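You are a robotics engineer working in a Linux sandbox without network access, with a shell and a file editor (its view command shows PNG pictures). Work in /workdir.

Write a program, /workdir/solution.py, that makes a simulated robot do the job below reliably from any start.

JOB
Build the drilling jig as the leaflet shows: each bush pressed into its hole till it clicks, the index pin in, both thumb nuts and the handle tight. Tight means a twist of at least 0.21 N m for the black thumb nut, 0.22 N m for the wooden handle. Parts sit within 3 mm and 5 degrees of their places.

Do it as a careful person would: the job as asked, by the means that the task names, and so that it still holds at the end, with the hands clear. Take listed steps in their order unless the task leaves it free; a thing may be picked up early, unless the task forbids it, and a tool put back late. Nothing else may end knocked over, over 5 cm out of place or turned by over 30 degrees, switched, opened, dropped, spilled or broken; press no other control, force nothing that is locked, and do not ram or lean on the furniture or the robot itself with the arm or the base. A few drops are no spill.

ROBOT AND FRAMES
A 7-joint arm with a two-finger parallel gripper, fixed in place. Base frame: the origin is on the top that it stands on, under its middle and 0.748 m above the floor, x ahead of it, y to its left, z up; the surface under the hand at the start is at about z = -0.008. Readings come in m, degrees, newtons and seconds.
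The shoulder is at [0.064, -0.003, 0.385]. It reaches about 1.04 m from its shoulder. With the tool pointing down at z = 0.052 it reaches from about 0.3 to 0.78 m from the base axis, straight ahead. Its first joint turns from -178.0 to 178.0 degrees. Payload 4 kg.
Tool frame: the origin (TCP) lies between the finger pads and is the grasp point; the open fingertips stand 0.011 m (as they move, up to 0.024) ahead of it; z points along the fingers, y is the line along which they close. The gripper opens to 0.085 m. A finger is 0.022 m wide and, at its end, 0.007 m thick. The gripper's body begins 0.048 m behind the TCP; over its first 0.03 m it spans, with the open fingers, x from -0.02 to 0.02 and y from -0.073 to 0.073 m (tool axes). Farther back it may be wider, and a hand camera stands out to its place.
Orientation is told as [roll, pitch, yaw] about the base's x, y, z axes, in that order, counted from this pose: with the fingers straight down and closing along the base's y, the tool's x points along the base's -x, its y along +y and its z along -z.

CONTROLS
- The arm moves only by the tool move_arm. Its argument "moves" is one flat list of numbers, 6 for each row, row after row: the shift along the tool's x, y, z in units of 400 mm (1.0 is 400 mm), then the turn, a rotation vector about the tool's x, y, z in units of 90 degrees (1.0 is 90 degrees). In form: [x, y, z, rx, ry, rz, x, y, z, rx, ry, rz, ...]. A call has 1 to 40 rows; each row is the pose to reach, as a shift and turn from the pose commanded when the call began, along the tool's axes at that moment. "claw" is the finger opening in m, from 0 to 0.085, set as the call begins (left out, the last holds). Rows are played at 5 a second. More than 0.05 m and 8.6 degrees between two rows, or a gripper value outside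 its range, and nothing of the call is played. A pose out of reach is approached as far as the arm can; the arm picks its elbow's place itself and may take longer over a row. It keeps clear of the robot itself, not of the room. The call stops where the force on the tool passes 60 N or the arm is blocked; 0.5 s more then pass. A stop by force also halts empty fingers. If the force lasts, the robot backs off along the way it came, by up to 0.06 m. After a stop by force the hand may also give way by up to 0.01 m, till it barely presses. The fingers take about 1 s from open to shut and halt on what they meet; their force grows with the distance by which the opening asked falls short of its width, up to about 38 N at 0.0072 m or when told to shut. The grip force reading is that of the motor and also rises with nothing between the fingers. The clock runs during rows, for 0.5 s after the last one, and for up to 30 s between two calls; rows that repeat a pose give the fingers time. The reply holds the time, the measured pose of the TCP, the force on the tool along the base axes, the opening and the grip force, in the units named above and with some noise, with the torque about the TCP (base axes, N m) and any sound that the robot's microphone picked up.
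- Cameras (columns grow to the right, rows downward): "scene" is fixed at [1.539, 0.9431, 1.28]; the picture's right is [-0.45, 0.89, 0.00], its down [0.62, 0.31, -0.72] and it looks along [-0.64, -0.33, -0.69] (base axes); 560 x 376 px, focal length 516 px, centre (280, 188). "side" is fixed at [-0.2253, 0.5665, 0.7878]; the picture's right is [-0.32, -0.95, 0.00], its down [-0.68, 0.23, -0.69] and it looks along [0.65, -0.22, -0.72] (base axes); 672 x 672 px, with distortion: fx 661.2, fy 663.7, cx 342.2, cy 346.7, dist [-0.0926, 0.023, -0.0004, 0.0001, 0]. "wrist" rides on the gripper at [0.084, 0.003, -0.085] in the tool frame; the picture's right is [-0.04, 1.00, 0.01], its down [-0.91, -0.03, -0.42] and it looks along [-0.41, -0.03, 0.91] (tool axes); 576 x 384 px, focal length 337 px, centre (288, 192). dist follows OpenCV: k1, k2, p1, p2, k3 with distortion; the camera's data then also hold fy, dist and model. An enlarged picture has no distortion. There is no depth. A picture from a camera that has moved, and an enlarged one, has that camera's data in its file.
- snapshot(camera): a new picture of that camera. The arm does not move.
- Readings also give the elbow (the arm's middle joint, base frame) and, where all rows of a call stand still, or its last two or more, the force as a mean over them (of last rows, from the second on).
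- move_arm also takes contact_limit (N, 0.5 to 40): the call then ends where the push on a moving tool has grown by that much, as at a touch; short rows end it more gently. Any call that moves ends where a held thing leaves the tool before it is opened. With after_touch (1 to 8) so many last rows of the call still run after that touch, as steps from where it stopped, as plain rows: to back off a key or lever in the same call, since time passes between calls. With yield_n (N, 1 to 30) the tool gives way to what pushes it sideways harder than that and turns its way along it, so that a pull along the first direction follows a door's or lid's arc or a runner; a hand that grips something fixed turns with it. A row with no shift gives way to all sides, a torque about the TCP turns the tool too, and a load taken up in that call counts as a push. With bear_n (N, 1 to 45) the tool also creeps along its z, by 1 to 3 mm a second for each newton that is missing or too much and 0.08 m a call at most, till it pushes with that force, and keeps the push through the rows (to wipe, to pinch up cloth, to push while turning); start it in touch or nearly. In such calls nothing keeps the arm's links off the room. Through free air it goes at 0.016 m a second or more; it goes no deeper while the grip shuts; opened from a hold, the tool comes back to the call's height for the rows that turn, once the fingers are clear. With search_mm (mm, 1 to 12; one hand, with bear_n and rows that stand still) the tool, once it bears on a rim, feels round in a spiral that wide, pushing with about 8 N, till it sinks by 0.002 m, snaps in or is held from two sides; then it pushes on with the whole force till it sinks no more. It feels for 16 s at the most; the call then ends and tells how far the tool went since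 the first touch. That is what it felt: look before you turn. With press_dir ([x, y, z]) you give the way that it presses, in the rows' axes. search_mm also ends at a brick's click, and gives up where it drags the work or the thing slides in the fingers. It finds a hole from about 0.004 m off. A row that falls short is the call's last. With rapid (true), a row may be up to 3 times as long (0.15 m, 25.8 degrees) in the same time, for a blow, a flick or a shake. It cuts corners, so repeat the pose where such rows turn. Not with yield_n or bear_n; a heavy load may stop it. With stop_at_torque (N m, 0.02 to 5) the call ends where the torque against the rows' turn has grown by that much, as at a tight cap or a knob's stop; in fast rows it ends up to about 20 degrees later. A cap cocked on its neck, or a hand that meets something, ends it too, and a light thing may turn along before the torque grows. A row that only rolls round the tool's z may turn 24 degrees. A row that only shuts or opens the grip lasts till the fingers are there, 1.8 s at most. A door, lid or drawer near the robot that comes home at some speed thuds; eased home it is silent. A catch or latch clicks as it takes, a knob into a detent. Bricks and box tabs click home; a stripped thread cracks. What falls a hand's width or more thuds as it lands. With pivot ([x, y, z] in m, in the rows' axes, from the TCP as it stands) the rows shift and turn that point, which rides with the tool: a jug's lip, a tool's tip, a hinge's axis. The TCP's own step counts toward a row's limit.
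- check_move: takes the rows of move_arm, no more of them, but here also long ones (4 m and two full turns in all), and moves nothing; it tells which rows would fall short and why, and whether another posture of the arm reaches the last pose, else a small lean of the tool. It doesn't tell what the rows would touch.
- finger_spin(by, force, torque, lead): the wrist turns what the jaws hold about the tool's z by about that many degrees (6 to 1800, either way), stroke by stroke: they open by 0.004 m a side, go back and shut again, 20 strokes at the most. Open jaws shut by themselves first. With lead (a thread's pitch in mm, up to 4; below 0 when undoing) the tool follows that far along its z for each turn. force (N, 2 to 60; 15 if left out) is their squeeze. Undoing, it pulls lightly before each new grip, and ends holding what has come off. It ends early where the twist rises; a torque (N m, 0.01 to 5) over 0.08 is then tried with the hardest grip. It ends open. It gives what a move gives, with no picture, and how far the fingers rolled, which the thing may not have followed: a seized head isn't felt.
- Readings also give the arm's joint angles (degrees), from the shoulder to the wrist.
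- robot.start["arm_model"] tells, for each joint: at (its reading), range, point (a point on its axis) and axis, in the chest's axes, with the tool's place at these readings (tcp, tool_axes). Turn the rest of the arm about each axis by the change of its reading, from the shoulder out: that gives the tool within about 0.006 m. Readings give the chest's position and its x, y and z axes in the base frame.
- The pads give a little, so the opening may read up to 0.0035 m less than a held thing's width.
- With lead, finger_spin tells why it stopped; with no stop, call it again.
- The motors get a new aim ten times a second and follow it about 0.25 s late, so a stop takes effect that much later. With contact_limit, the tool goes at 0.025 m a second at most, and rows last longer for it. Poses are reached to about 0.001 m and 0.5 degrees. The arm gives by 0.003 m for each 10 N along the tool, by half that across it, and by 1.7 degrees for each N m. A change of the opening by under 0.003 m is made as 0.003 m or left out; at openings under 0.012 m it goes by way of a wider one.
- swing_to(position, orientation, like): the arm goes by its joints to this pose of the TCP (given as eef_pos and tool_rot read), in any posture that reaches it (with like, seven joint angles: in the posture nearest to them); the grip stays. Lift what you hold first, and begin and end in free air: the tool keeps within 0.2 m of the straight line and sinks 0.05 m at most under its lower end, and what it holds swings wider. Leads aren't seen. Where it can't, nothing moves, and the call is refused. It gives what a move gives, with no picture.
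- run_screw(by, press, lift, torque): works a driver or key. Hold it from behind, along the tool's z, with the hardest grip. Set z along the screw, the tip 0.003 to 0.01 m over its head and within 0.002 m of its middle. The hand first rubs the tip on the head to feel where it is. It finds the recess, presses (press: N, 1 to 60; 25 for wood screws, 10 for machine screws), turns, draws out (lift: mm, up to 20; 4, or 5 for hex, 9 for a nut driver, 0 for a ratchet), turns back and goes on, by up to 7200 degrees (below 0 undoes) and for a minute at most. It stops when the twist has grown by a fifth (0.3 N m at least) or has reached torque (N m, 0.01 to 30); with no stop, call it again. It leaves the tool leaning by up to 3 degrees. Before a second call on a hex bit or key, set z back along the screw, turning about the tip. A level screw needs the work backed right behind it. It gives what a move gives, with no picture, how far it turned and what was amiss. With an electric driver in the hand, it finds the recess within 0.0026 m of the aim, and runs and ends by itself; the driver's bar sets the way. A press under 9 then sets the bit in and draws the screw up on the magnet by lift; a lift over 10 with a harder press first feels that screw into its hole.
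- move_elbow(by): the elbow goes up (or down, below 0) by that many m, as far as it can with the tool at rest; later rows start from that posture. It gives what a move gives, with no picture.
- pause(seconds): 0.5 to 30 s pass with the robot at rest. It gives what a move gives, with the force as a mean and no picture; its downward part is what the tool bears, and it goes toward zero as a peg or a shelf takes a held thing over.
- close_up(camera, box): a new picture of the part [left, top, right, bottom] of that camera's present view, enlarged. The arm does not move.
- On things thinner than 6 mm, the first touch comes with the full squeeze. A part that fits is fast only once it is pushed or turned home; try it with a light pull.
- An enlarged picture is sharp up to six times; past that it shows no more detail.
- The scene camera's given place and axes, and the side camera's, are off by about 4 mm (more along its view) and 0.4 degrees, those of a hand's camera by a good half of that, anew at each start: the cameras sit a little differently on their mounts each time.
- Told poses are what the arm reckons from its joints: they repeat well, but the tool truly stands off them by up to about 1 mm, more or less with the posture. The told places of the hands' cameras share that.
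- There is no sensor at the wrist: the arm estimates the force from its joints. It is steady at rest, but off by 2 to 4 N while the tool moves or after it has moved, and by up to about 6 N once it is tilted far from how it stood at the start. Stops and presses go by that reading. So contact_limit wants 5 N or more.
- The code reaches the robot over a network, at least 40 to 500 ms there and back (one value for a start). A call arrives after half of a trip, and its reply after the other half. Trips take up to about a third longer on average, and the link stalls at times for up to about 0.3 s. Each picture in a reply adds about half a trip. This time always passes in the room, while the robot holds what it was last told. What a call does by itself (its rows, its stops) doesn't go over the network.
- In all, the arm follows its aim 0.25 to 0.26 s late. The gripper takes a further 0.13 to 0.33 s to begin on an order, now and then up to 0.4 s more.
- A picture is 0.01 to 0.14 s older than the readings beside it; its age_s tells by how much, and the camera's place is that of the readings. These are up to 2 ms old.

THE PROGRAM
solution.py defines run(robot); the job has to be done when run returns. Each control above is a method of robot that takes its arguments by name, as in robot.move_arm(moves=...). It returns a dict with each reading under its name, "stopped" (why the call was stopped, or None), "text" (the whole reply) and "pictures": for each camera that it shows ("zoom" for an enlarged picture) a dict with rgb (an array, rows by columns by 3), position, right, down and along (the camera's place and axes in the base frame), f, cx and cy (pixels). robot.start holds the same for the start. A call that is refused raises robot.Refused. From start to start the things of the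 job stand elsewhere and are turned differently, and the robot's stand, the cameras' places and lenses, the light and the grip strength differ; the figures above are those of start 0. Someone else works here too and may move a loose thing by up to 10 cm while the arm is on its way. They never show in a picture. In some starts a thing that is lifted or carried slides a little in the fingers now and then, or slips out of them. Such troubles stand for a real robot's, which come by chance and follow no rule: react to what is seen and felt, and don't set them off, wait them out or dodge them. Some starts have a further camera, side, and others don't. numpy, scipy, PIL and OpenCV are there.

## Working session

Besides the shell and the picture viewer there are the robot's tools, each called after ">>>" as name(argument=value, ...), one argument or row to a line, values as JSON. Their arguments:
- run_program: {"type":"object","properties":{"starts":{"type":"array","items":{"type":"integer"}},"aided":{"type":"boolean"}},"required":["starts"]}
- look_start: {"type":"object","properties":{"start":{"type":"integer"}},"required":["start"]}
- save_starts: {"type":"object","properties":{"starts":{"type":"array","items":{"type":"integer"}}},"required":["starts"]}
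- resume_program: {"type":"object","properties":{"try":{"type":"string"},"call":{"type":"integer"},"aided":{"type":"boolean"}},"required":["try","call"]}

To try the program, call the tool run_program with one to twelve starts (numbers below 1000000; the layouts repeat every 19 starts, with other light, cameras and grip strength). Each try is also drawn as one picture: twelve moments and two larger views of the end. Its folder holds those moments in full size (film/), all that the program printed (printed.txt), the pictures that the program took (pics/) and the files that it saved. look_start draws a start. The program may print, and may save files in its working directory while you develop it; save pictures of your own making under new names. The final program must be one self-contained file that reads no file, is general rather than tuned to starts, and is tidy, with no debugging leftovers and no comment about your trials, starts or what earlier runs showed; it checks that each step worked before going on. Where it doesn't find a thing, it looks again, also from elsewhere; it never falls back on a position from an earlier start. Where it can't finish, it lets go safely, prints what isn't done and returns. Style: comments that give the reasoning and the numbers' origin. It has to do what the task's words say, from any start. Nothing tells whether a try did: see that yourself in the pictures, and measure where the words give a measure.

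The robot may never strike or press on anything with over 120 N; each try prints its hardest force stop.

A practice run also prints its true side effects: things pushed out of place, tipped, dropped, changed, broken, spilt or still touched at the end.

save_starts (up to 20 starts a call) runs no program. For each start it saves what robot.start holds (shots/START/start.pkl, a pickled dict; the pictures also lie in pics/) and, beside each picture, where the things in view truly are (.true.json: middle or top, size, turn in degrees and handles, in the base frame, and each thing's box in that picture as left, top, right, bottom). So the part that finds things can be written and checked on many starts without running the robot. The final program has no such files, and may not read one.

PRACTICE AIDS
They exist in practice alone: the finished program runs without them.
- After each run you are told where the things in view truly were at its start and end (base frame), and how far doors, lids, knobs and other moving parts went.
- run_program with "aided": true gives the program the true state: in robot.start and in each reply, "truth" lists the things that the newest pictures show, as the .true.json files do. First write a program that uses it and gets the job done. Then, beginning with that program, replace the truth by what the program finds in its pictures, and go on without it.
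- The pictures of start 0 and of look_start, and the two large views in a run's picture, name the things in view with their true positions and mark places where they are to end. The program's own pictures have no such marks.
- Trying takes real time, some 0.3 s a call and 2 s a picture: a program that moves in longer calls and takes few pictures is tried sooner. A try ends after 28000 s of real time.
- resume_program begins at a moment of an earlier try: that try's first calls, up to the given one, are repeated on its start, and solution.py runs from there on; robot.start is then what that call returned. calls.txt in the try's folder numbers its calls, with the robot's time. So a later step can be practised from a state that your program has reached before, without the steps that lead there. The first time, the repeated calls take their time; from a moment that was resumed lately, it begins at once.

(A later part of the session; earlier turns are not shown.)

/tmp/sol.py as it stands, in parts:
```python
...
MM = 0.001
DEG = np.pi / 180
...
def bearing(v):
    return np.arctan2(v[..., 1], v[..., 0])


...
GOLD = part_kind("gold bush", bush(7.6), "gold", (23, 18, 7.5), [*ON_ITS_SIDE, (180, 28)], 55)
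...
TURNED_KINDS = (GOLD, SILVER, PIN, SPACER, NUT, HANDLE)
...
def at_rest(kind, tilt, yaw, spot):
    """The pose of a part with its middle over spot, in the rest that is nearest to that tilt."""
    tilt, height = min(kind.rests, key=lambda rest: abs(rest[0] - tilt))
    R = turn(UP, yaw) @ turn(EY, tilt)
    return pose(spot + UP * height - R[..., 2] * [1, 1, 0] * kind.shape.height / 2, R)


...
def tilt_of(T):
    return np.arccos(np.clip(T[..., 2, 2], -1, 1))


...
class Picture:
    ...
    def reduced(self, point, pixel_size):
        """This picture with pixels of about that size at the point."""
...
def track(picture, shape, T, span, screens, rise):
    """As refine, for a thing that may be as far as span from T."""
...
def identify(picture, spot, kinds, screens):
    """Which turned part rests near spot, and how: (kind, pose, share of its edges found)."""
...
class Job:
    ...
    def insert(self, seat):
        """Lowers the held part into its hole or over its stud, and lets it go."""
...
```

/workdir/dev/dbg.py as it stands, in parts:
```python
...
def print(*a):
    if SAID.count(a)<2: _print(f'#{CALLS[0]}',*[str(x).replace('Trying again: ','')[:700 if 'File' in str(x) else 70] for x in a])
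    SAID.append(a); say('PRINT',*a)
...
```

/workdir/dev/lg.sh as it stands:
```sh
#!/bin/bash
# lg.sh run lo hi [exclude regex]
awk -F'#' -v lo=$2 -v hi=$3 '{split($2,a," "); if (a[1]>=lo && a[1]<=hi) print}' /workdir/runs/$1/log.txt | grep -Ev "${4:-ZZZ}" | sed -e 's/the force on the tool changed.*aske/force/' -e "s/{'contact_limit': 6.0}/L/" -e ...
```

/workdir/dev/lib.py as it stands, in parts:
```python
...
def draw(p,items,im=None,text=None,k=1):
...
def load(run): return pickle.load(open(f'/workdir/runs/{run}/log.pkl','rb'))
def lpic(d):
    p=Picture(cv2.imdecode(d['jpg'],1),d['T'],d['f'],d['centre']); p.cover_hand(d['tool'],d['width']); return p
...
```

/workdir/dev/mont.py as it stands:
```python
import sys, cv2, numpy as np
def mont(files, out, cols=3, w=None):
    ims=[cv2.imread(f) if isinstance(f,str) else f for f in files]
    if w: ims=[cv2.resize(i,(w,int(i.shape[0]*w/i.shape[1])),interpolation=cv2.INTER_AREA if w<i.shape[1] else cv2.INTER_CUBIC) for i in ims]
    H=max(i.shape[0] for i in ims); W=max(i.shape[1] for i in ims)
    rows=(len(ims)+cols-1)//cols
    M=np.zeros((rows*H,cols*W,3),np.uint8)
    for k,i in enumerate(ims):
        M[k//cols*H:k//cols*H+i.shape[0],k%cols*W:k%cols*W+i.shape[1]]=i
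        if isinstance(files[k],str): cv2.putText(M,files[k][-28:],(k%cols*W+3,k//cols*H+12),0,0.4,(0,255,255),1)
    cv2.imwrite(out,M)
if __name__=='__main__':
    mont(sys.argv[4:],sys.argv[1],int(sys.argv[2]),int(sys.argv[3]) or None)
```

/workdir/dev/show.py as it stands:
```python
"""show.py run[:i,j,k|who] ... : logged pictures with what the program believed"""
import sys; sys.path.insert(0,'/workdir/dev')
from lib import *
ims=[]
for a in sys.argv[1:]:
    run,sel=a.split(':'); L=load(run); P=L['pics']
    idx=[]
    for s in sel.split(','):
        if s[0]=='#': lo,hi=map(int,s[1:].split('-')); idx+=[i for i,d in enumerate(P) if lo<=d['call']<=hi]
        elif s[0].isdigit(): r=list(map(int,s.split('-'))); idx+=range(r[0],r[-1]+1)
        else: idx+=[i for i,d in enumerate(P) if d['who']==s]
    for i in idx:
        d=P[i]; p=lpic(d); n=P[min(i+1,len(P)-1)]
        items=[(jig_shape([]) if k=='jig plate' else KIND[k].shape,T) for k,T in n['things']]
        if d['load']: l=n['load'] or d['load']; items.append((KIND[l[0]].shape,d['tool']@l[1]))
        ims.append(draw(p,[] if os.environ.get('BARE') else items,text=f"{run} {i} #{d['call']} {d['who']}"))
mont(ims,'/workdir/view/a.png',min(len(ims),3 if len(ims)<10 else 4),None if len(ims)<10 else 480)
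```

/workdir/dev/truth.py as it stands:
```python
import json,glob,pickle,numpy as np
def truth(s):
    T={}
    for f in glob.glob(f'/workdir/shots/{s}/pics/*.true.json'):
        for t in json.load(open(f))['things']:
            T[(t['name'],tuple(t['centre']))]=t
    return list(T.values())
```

View /workdir/view/a.png

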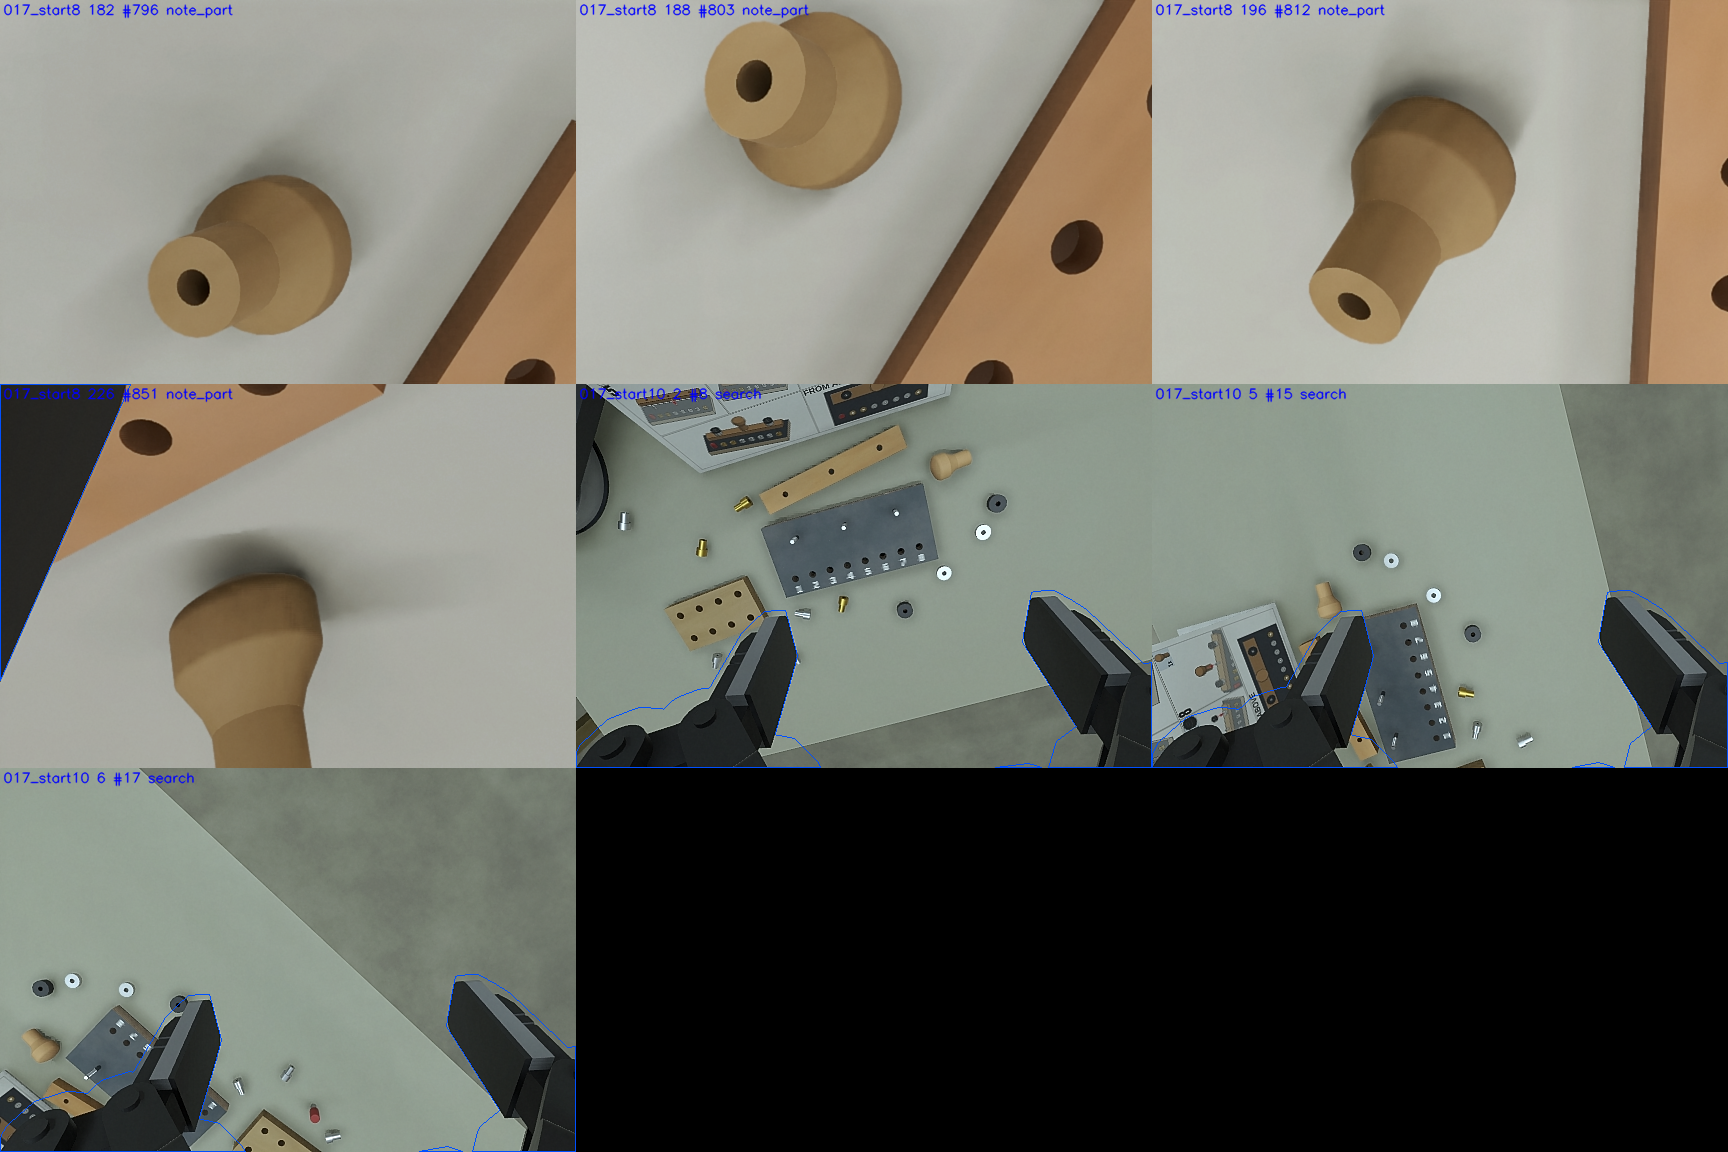

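```bash
cd /workdir && dev/lg.sh 017_start17 0 45 "Asse|fence|block" | cut -c1-170 | head -44; echo; dev/lg.sh 017_start9 30 40 | head; echo; dev/lg.sh 017_start8 150 218 "ROUTE" | cut -c1-150 | tail -48
```

```text
 1.2 #2 calibrate()
 3.2 #4 view([433.5 131.2 0. ], 0.56, (10, 0, 20))
 7.5 #6 find_flat(pic1, leaflet, Flat, 0, -, aslant=False) = ([358.6 313.4 -0.2] t0.0 y-12.4, 0.6813, 0.6657) [0.5s]
 7.5 #6 view([478.9 273. 0. ], 0.56, (10, 0, 20))
 12.1 #8 find_flat(pic2, leaflet, Flat, 0, -, aslant=False) = ([354.6 447.3 0.4] t0.0 y-2.2, 0.9964, 0.4763) [0.6s]
 12.1 #8 view([559.4 -25.3 0. ], 0.56, (10, 0, 20))
 17.4 #10 track pic3 Flat d [-0.84 1.34 -1.51] 0.08 share 0.98
 17.4 #10 view([224.1 175.1 0. ], 0.56, (10, 0, 20))
 21.8 #12 track pic4 Flat d [0.07 0.27 0.43] -0.07 share 1.00
 21.8 #12 track pic4 Flat d [ 1.15 -0.99 0.68] -0.11 share 1.00
 21.8 #12 view([ 277.2 -102. 0. ], 0.56, (10, 0, 20))
 27.2 #14 find_flat(pic5, leaflet, Flat, 0, -, aslant=False) = ([ 282.1 -256.2 0. ] t0.0 y-2.0, 1, 0.7333) [0.5s]
 27.2 #14 track pic5 Flat d [-0.16 0.76 1.2 ] 0.08 share 0.99
 27.2 #14 feel_table()
 27.2 #14 inspect(<jig plate [510.4 240.6 -1.4] t0.0 y-14.4>)
 27.2 #14 view([510.4 240.6 10.6], 0.3, (15, 25, 5, 35), of=<jig plate [510.4 240.6 -1.4] t0.0 y-14.4>)
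 31.8 #17 track pic7 Flat d [-0.35 -0.03 -0.01] 0.08 share 1.00
 31.8 #17 = <jig plate [510.3 240.3 -0.8] t0.0 y-14.3> [1.3s]
 46.3 #22 . move_arm L [510.3 240.5 47.7] F [0.4, -1.9, 2.9] Tz -0.14 w 0.0 stopped in row 21: the force on the tool changed by as much as was ask 
 46.3 #22 read_leaflet()
 46.3 #22 view([ 323.7 -207.6 90.2], 0.42, (35, 25, 15, 5), [ 36. 54. 71. 88. 105. 122. 140.], <leaflet [ 282.1 -256.2 -0.4] t0.0 y-2.0>)
 56.8 #27 track pic8 Flat d [-20.08 17.88 -0.03] 0.01 share 0.38
 56.8 #27 !! read_leaflet the leaflet is not where it was
 56.8 #27 PRINT Trying again: the leaflet is not where it was.
 56.8 #27 read_leaflet()
 56.8 #27 view([ 237.3 -323.4 -0.4], 0.56, (10, 0, 20))
 60.6 #29 find_flat(pic9, leaflet, Flat, -0.0003555, -, aslant=False) = ([ 745.4 -201.5 -0.2] t0.0 y-163.3, 0.6014, 0.6069) [0.6s]
 60.6 #29 track pic9 Flat d [ 0.69 -1.07 -0.13] -0.15 share 1.00
 60.6 #29 view([ 259.5 -133.4 -0.4], 0.56, (10, 0, 20))
 65.1 #31 find_flat(pic10, leaflet, Flat, -0.0003555, -, aslant=False) = ([347.2 -39.9 -0.6] t0.0 y178.0, 0.8525, 1) [0.4s]
 65.1 #31 view([305.4 -88.5 90. ], 0.42, (35, 25, 15, 5), [-144. -126. -109. -92. -75. -58. -40.], <leaflet [347.2 -39.9 -0.6] t0.0 y178.0>)
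 75.6 #35 track pic11 Flat d [ 3.47 15.69 -0.39] 1.81 share 0.25
 75.6 #35 !! read_leaflet the leaflet is not where it was
 75.6 #35 PRINT Trying again: the leaflet is not where it was.
 75.6 #35 read_leaflet()
 75.6 #35 view([422.6 -3.4 -0.4], 0.56, (10, 0, 20))
 78.8 #37 find_flat(pic12, leaflet, Flat, -0.0003555, -, aslant=False) = ([145.7 499.5 -0.3] t0.0 y-13.0, 0.8003, 0.2308) [0.6s]
 78.8 #37 track pic12 Flat d [0.43 1.1 0.15] -0.05 share 0.98
 78.8 #37 track pic12 Flat d [-0.03 1.1 -0.19] 0.05 share 0.98
 78.8 #37 view([546.8 114.3 -0.4], 0.56, (10, 0, 20))
 83.1 #39 find_flat(pic13, leaflet, Flat, -0.0003555, -, aslant=False) = ([355.4 447.9 2.3] t0.0 y-2.1, 0.9952, 0.7012) [0.7s]
 83.1 #39 track pic13 Flat d [ 0.41 -0.08 -0.09] 0.06 share 0.98
 83.1 #39 track pic13 Flat d [-0.03 0.08 -0.29] 0.04 share 0.99
 83.1 #39 view([397.2 496.3 92.9], 0.42, (35, 25, 15, 5), [ 36. 53. 71. 88. 105. 122. 139.], <leaflet [355.4 447.9 2.3] t0.0 y-2.1>)

 63.4 #30 . move_arm L [637.8 67.8 41.9] F [-0.8, -0.1, 3.9] Tz 0.02 w 0.0 stopped in row 22: the force on the tool changed by as much as was ask 
 63.4 #30 read_leaflet()
 63.4 #30 view([453.8 403.2 84.4], 0.42, (35, 25, 15, 5), [ 82. 99. 116. 133. 151. 168. 185.], <leaflet [459. 339.4 -6.2] t0.0 y43.3>)
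 73.6 #35 track pic11 Flat d [-19.42 -22.92 1.37] 0.18 share 0.75
 73.6 #36 !! read_leaflet the leaflet could not be read
 73.6 #36 PRINT Trying again: the leaflet could not be read.
 73.6 #36 read_leaflet()
 73.6 #36 view([434.2 380.3 85.8], 0.42, (35, 25, 15, 5), [ 82. 99. 116. 134. 151. 168. 185.], <leaflet [439.6 316.5 -4.8] t0.0 y43.5>)
 76.1 #38 track pic13 Flat d [-18.62 -18.04 0.21] -0.05 share 0.98
 76.1 #39 = (index pin, gold bush, gold bush, silver bush, silver bush, silver bush, silver bush, gold bush) [0.3s]

 273.9 #150 track_in_hand pic46 ndar d [-2.06 0.24 4.76] [-0. -0.01 0. ] share 0.80
 284.2 #155 track_in_hand pic47 ndar d [ 0.41 0.01 -0.59] [ 0. -0.02 0. ] share 0.83
 284.2 #156 track pic48 Asse d [-0.17 0.61 -0.5 ] 0.1 share 0.98
 292.0 #161 . move_arm L [629.4 -19.9 54.1] F [1.8, -0.2, -0.3] Tz 0.23 w 0.0179 stopped in row 8: force 
 293.9 #162 . move_arm {'contact_limit': 12.0} [629.4 -19.9 54.1] F [1.5, -0.1, -0.2] Tz 0.24 w 0.0179 stopped in row 6: force 
 295.0 #164 track_in_hand pic49 ndar d [ 0.2 -0.01 -0.28] [ 0. -0.01 0. ] share 0.88
 295.0 #165 track pic50 Asse d [-0.11 -0.08 -0.04] 0.0 share 0.97
 299.6 #167 . move_arm L [630. -20.8 54.5] F [3.2, -1.6, 0.3] Tz 0.35 w 0.0179 stopped in row 7: force 
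 301.5 #168 . move_arm {'contact_limit': 12.0} [630.1 -20.7 54.5] F [3.0, -1.9, 0.2] Tz 0.29 w 0.0179 stopped in row 6: force 
 302.6 #170 track_in_hand pic51 ndar d [-0.85 -0.02 1.24] [ 0. -0.01 0. ] share 0.90
 302.6 #171 track pic52 Asse d [-0.09 -0.23 0.08] 0.03 share 0.98
 308.1 #174 . move_arm L [629.5 -18.9 53.9] F [2.5, -1.6, -1.2] Tz 0.4 w 0.0179 stopped in row 7: force 
 310.2 #175 . move_arm {'contact_limit': 12.0} [629.6 -19.1 53.8] F [2.0, -1.3, -0.9] Tz 0.35 w 0.0179 stopped in row 6: force 
 311.3 #177 track_in_hand pic53 ndar d [-0.26 -0.01 0.45] [0. 0.01 0. ] share 0.85
 311.3 #178 track pic54 Asse d [0.29 0.06 0.1 ] -0.02 share 0.98
 318.5 #183 . move_arm L [631. -20.1 54.3] F [2.9, -1.0, 0.3] Tz 0.4 w 0.0179 stopped in row 6: force 
 320.5 #184 . move_arm {'contact_limit': 12.0} [631.1 -20.1 54.2] F [2.8, -0.7, -0.2] Tz 0.4 w 0.0179 stopped in row 6: force 
 321.6 #186 track_in_hand pic55 ndar d [-1. -0.01 1.41] [ 0. -0.02 0. ] share 0.91
 321.6 #187 track pic56 Asse d [-0.03 0.05 0.03] -0.02 share 0.97
 329.1 #192 . move_arm L [629.3 -20.2 54.3] F [3.5, 0.1, -0.9] Tz 0.5 w 0.0179 stopped in row 7: force 
 331.1 #193 . move_arm {'contact_limit': 12.0} [629.5 -20.2 54.3] F [2.2, -1.2, -0.5] Tz 0.43 w 0.0179 stopped in row 6: force 
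 332.2 #195 track_in_hand pic57 ndar d [-0.87 0. 1.26] [-0. -0.01 -0. ] share 0.91
 332.2 #196 track pic58 Asse d [ 0.14 0.04 -0.11] 0.01 share 0.98
 339.5 #201 . move_arm L [630.6 -21.6 54.5] F [1.2, -0.9, -0.7] Tz 0.39 w 0.0179 stopped in row 7: force 
 341.3 #202 . move_arm {'contact_limit': 12.0} [630.9 -21.9 54.5] F [0.9, -1.1, -0.1] Tz 0.43 w 0.0179 stopped in row 6: force 
 342.5 #204 track_in_hand pic59 ndar d [-0.38 -0.02 0.61] [-0. -0.01 -0. ] share 0.84
 342.5 #205 track pic60 Asse d [-0.2 -0.03 -0.07] -0.02 share 0.98
 349.8 #210 . move_arm L [628.8 -17.4 53.4] F [1.4, -0.1, -2.1] Tz 0.12 w 0.0179 stopped in row 7: force 
 351.7 #211 . move_arm {'contact_limit': 12.0} [629. -17.6 53.5] F [1.7, -0.5, -2.4] Tz 0.08 w 0.0179 stopped in row 6: force 
 352.8 #213 track_in_hand pic61 ndar d [-0.83 0. 1.1 ] [ 0. -0.02 0. ] share 0.91
 352.8 #213 PRINT Trying again: the gold bush in hole 8 does not go in.
 352.8 #213 assemble(the gold bush in hole 8)
 352.8 #213 put_down(the gold bush in hole 8)
 352.8 #213 plan(<gold bush [ 566.4 -121.5 3. ] t90.0 y120.0>, the gold bush in hole 8) = grasp 11.0 lean 45 o42 w18 hold [-10.6 0. 35.2] t135.0 y-0.0
 362.9 #216 . swing_to {} [549.6 -93.7 149.1] F [-0.9, 0.1, 0.7] Tz 0.14 w 0.0 the held thing left the tool; the commanded pose is now the measured o 
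 362.9 #216 !! put_down the gold bush slipped out of the fingers
 362.9 #216 PRINT Trying again: the gold bush slipped out of the fingers.
 362.9 #216 assemble(the gold bush in hole 8)
 362.9 #216 view([549.6 -93.7 -6. ], 0.42, (20, 30, 10, -15))
```

```bash
cd /workdir && dev/lg.sh 017_start8 132 150 "ROUTE" | cut -c1-190 | tail -14; python dev/show.py 017_start8:45,46,47,48,49,61
```

```text
 247.0 #134 = 0.0001937 [0.0s]
 247.0 #134 assemble(the gold bush in hole 8)
 247.0 #134 take(<gold bush [ 447.9 -176.9 3.1] t90.0 y22.2>, the gold bush in hole 8)
 247.0 #134 inspect(<gold bush [ 447.9 -176.9 3.1] t90.0 y22.2>)
 247.0 #134 view([ 460.9 -171.6 3.1], 0.22, (30, 20, 40, 10, -15, 50, -30), of=<gold bush [ 447.9 -176.9 3.1] t90.0 y22.2>)
 252.7 #138 identify(pic42, [ 460.9 -171.6 -5.9], all, -) = (gold bush, [ 450.9 -175.6 -0. ] t79.4 y28.2, 0.7903) [1.4s]
 252.7 #140 identify(pic44, [ 634.4 -341. -6. ], all, -) = (None, None, 0) [1.4s]
 252.7 #140 = <gold bush [ 450.9 -175.6 -0. ] t79.4 y28.2> [3.0s]
 252.7 #140 plan(<gold bush [ 450.9 -175.6 -0. ] t79.4 y28.2>, the gold bush in hole 8) = grasp 9.2 lean 40 o42 w18 hold [-9.5 0. 37.1] t140.6 y0.0 [0.3s]
 265.5 #144 track pic45 Turn d [-1.3 1.09 0.16] -2.16 share 0.68
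 270.9 #147 . move_arm L [ 477.4 -159.9 22.7] F [1.4, 0.9, 0.2] Tz 0.38 w 0.0424 
 273.9 #149 = True [3.5s]
 273.9 #149 insert(the gold bush in hole 8)
 273.9 #150 track_in_hand pic46 ndar d [-2.06 0.24 4.76] [-0. -0.01 0. ] share 0.80
```

View /workdir/view/a.png

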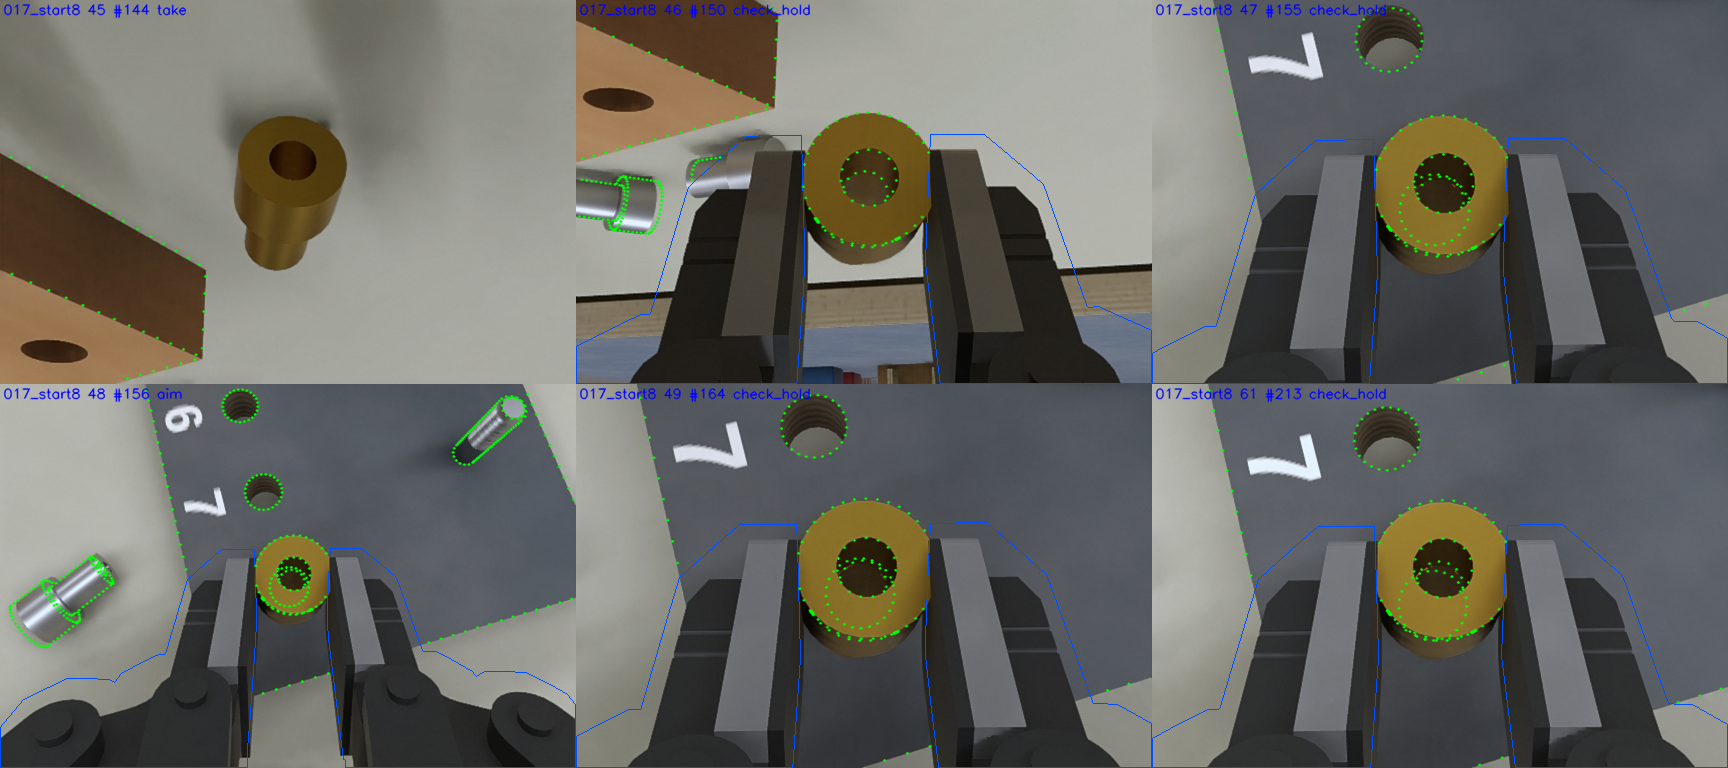

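```bash
cd /workdir && grep -h "plan(<\(gold\|silver\|index\)" runs/01[47]_*/log.txt | sed -e 's/.*plan(<\([a-z]*\).*\] \(t[0-9.]*\) y.*>, .*/\1 \2/' | sort | uniq -c; grep -B4 -A2 "plan(<\(gold\|silver\|index\).* t79.4 y.*>," runs/01[47]_*/log.txt | grep -E "identify.*t79.4|track.*Turn" | cut -c6-190 | sed 's/  */ /g'; cat > /tmp/e.py <<'E'
import sys; sys.path.insert(0,'/workdir/dev')
from lib import *
d=load('017_start8')['pics'][42]; p=lpic(d); spot=np.array([.4609,-.1716,-.0059])
q=p.reduced(spot,.27*MM); ims=[]
for t,y in((79.4,28),(90,22),(90,18),(90,27)):
    T,s=track(q,GOLD.shape,at_rest(GOLD,t*DEG,y*DEG,spot),4*MM,[],.3*MM); print(t,y,s,bearing(T[:,2])/DEG); ims.append(draw(p,[(GOLD.shape,T)]))
_r=sol.refine
def r(*a,**k):
    o=_r(*a,**k); print(round(tilt_of(a[2])/DEG),round(bearing(a[2][:,2])/DEG),'->',round(bearing(o[0][:,2])/DEG),round(o[1],2)); return o
sol.refine=r
identify(p,spot,TURNED_KINDS,[])
mont(ims[:2],'/workdir/view/a.png',2)
E
python /tmp/e.py
```

```text
      2 gold t180.0
      6 gold t79.4
    126 gold t90.0
     18 index t0.0
      5 index t90.0
      1 silver t180.0
      7 silver t79.4
    178 silver t90.0
014_start2/log.txt- 426.9 #234 identify(pic69, [ -40.4 -528.8 -3.2], all, -) = (gold bush, [ -51. -536.2 2.6] t79.4 y27.0, 0.9559) [1.1s]
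014_start2/log.txt- 426.9 #236 identify(pic71, [ -80.5 -564.8 -3.2], all, -) = (index pin, [-100.8 -578.5 2.6] t79.4 y40.4, 0.834) [1.1s]
014_start2/log.txt- 440.8 #241 track pic72 Turn d [-0.37 0.3 -0.07] -0.36 share 0.98
014_start6/log.txt- 818.5 #538 identify(pic136, [ 572.2 -202.4 -8.1], all, -) = (silver bush, [ 589. -204.1 -2.2] t79.4 y-178.7, 0.9753) [1.3s]
014_start6/log.txt- 830.2 #545 track pic138 Turn d [1.01 0.32 0.18] 0.29 share 0.95
014_start7/log.txt- 247.3 #145 track pic52 Turn d [-0.23 -0.28 0.03] -0.01 share 0.96
014_start7/log.txt- 521.2 #312 identify(pic75, [299.9 22.2 -5.7], all, -) = (gold bush, [302.8 10.2 0.2] t79.4 y107.7, 0.9021) [1.0s]
014_start7/log.txt- 533.9 #319 track pic77 Turn d [2.39 0.06 0.04] 5.4 share 0.70
014_start7/log.txt- 1066.0 #653 identify(pic161, [ 490. -103.2 -5.5], all, -) = (silver bush, [ 503.5 -106.2 0.5] t79.4 y-178.2, 0.9564) [1.0s]
014_start7/log.txt- 1075.6 #658 track pic163 Turn d [ 0.1 -0.64 0.14] 0.29 share 0.96
017_start0/log.txt- 417.7 #247 identify(pic71, [688.3 132.4 -7.8], all, -) = (silver bush, [680.6 123.9 -1.9] t79.4 y45.5, 0.8251) [1.3s]
017_start0/log.txt- 428.0 #252 track pic73 Turn d [-3.02 0.45 -0.03] -5.34 share 0.66
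017_start0/log.txt- 457.3 #268 identify(pic74, [321.7 479.4 -7.9], all, -) = (silver bush, [331.6 493.8 -2. ] t79.4 y-118.1, 0.9023) [1.4s]
017_start0/log.txt- 466.8 #273 track pic76 Turn d [-0.64 0.11 0.08] -0.51 share 0.95
017_start0/log.txt- 643.5 #386 identify(pic105, [586.3 456.9 -7.9], all, -) = (silver bush, [593.1 469. -2. ] t79.4 y-120.9, 0.9695) [1.0s]
017_start0/log.txt- 657.5 #393 track pic107 Turn d [-1.28 0.57 0.04] -0.33 share 0.94
017_start15/log.txt- 425.4 #245 identify(pic79, [354.7 49.5 -5.2], all, -) = (gold bush, [354. 35.7 0.7] t79.4 y92.1, 0.9715) [1.3s]
017_start15/log.txt- 433.8 #250 track pic81 Turn d [ 0.58 -1.44 0.1 ] -0.51 share 0.94
017_start17/log.txt- 816.0 #431 identify(pic128, [124.6 403.8 -0.4], all, -) = (silver bush, [138. 399. 5.6] t79.4 y160.5, 0.8798) [1.0s]
017_start17/log.txt- 825.9 #436 track pic130 Turn d [ 0.8 -0.98 0.15] -0.38 share 0.94
017_start21/log.txt- 772.7 #505 identify(pic139, [ 41.4 -755.9 -3.1], all, -) = (silver bush, [ 49. -766.9 2.8] t79.4 y125.0, 0.8549) [0.9s]
017_start21/log.txt- 780.2 #510 track pic141 Turn d [-0.74 0.8 0.02] -0.53 share 0.98
017_start8/log.txt- 252.7 #138 identify(pic42, [ 460.9 -171.6 -5.9], all, -) = (gold bush, [ 450.9 -175.6 -0. ] t79.4 y28.2, 0.7903) [1.4s]
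017_start8/log.txt- 265.5 #144 track pic45 Turn d [-1.3 1.09 0.16] -2.16 share 0.68
017_start8/log.txt- 412.3 #241 track pic77 Turn d [ 0.13 -0.42 -0. ] 0.06 share 0.98
79.4 28 0.7903957366943359 28.10704134326117
90 22 0.9701343774795532 21.881723049700803
90 18 0.9701113700866699 22.017118112631955
90 27 0.9701099395751953 22.008936575532566
90 27 -> 26 0.72
79 27 -> 28 0.8
90 -153 -> -157 0.67
79 -162 -> -165 0.56
79 -63 -> -63 0.44
90 117 -> 114 0.5
79 117 -> 118 0.47
90 -63 -> -59 0.52
```

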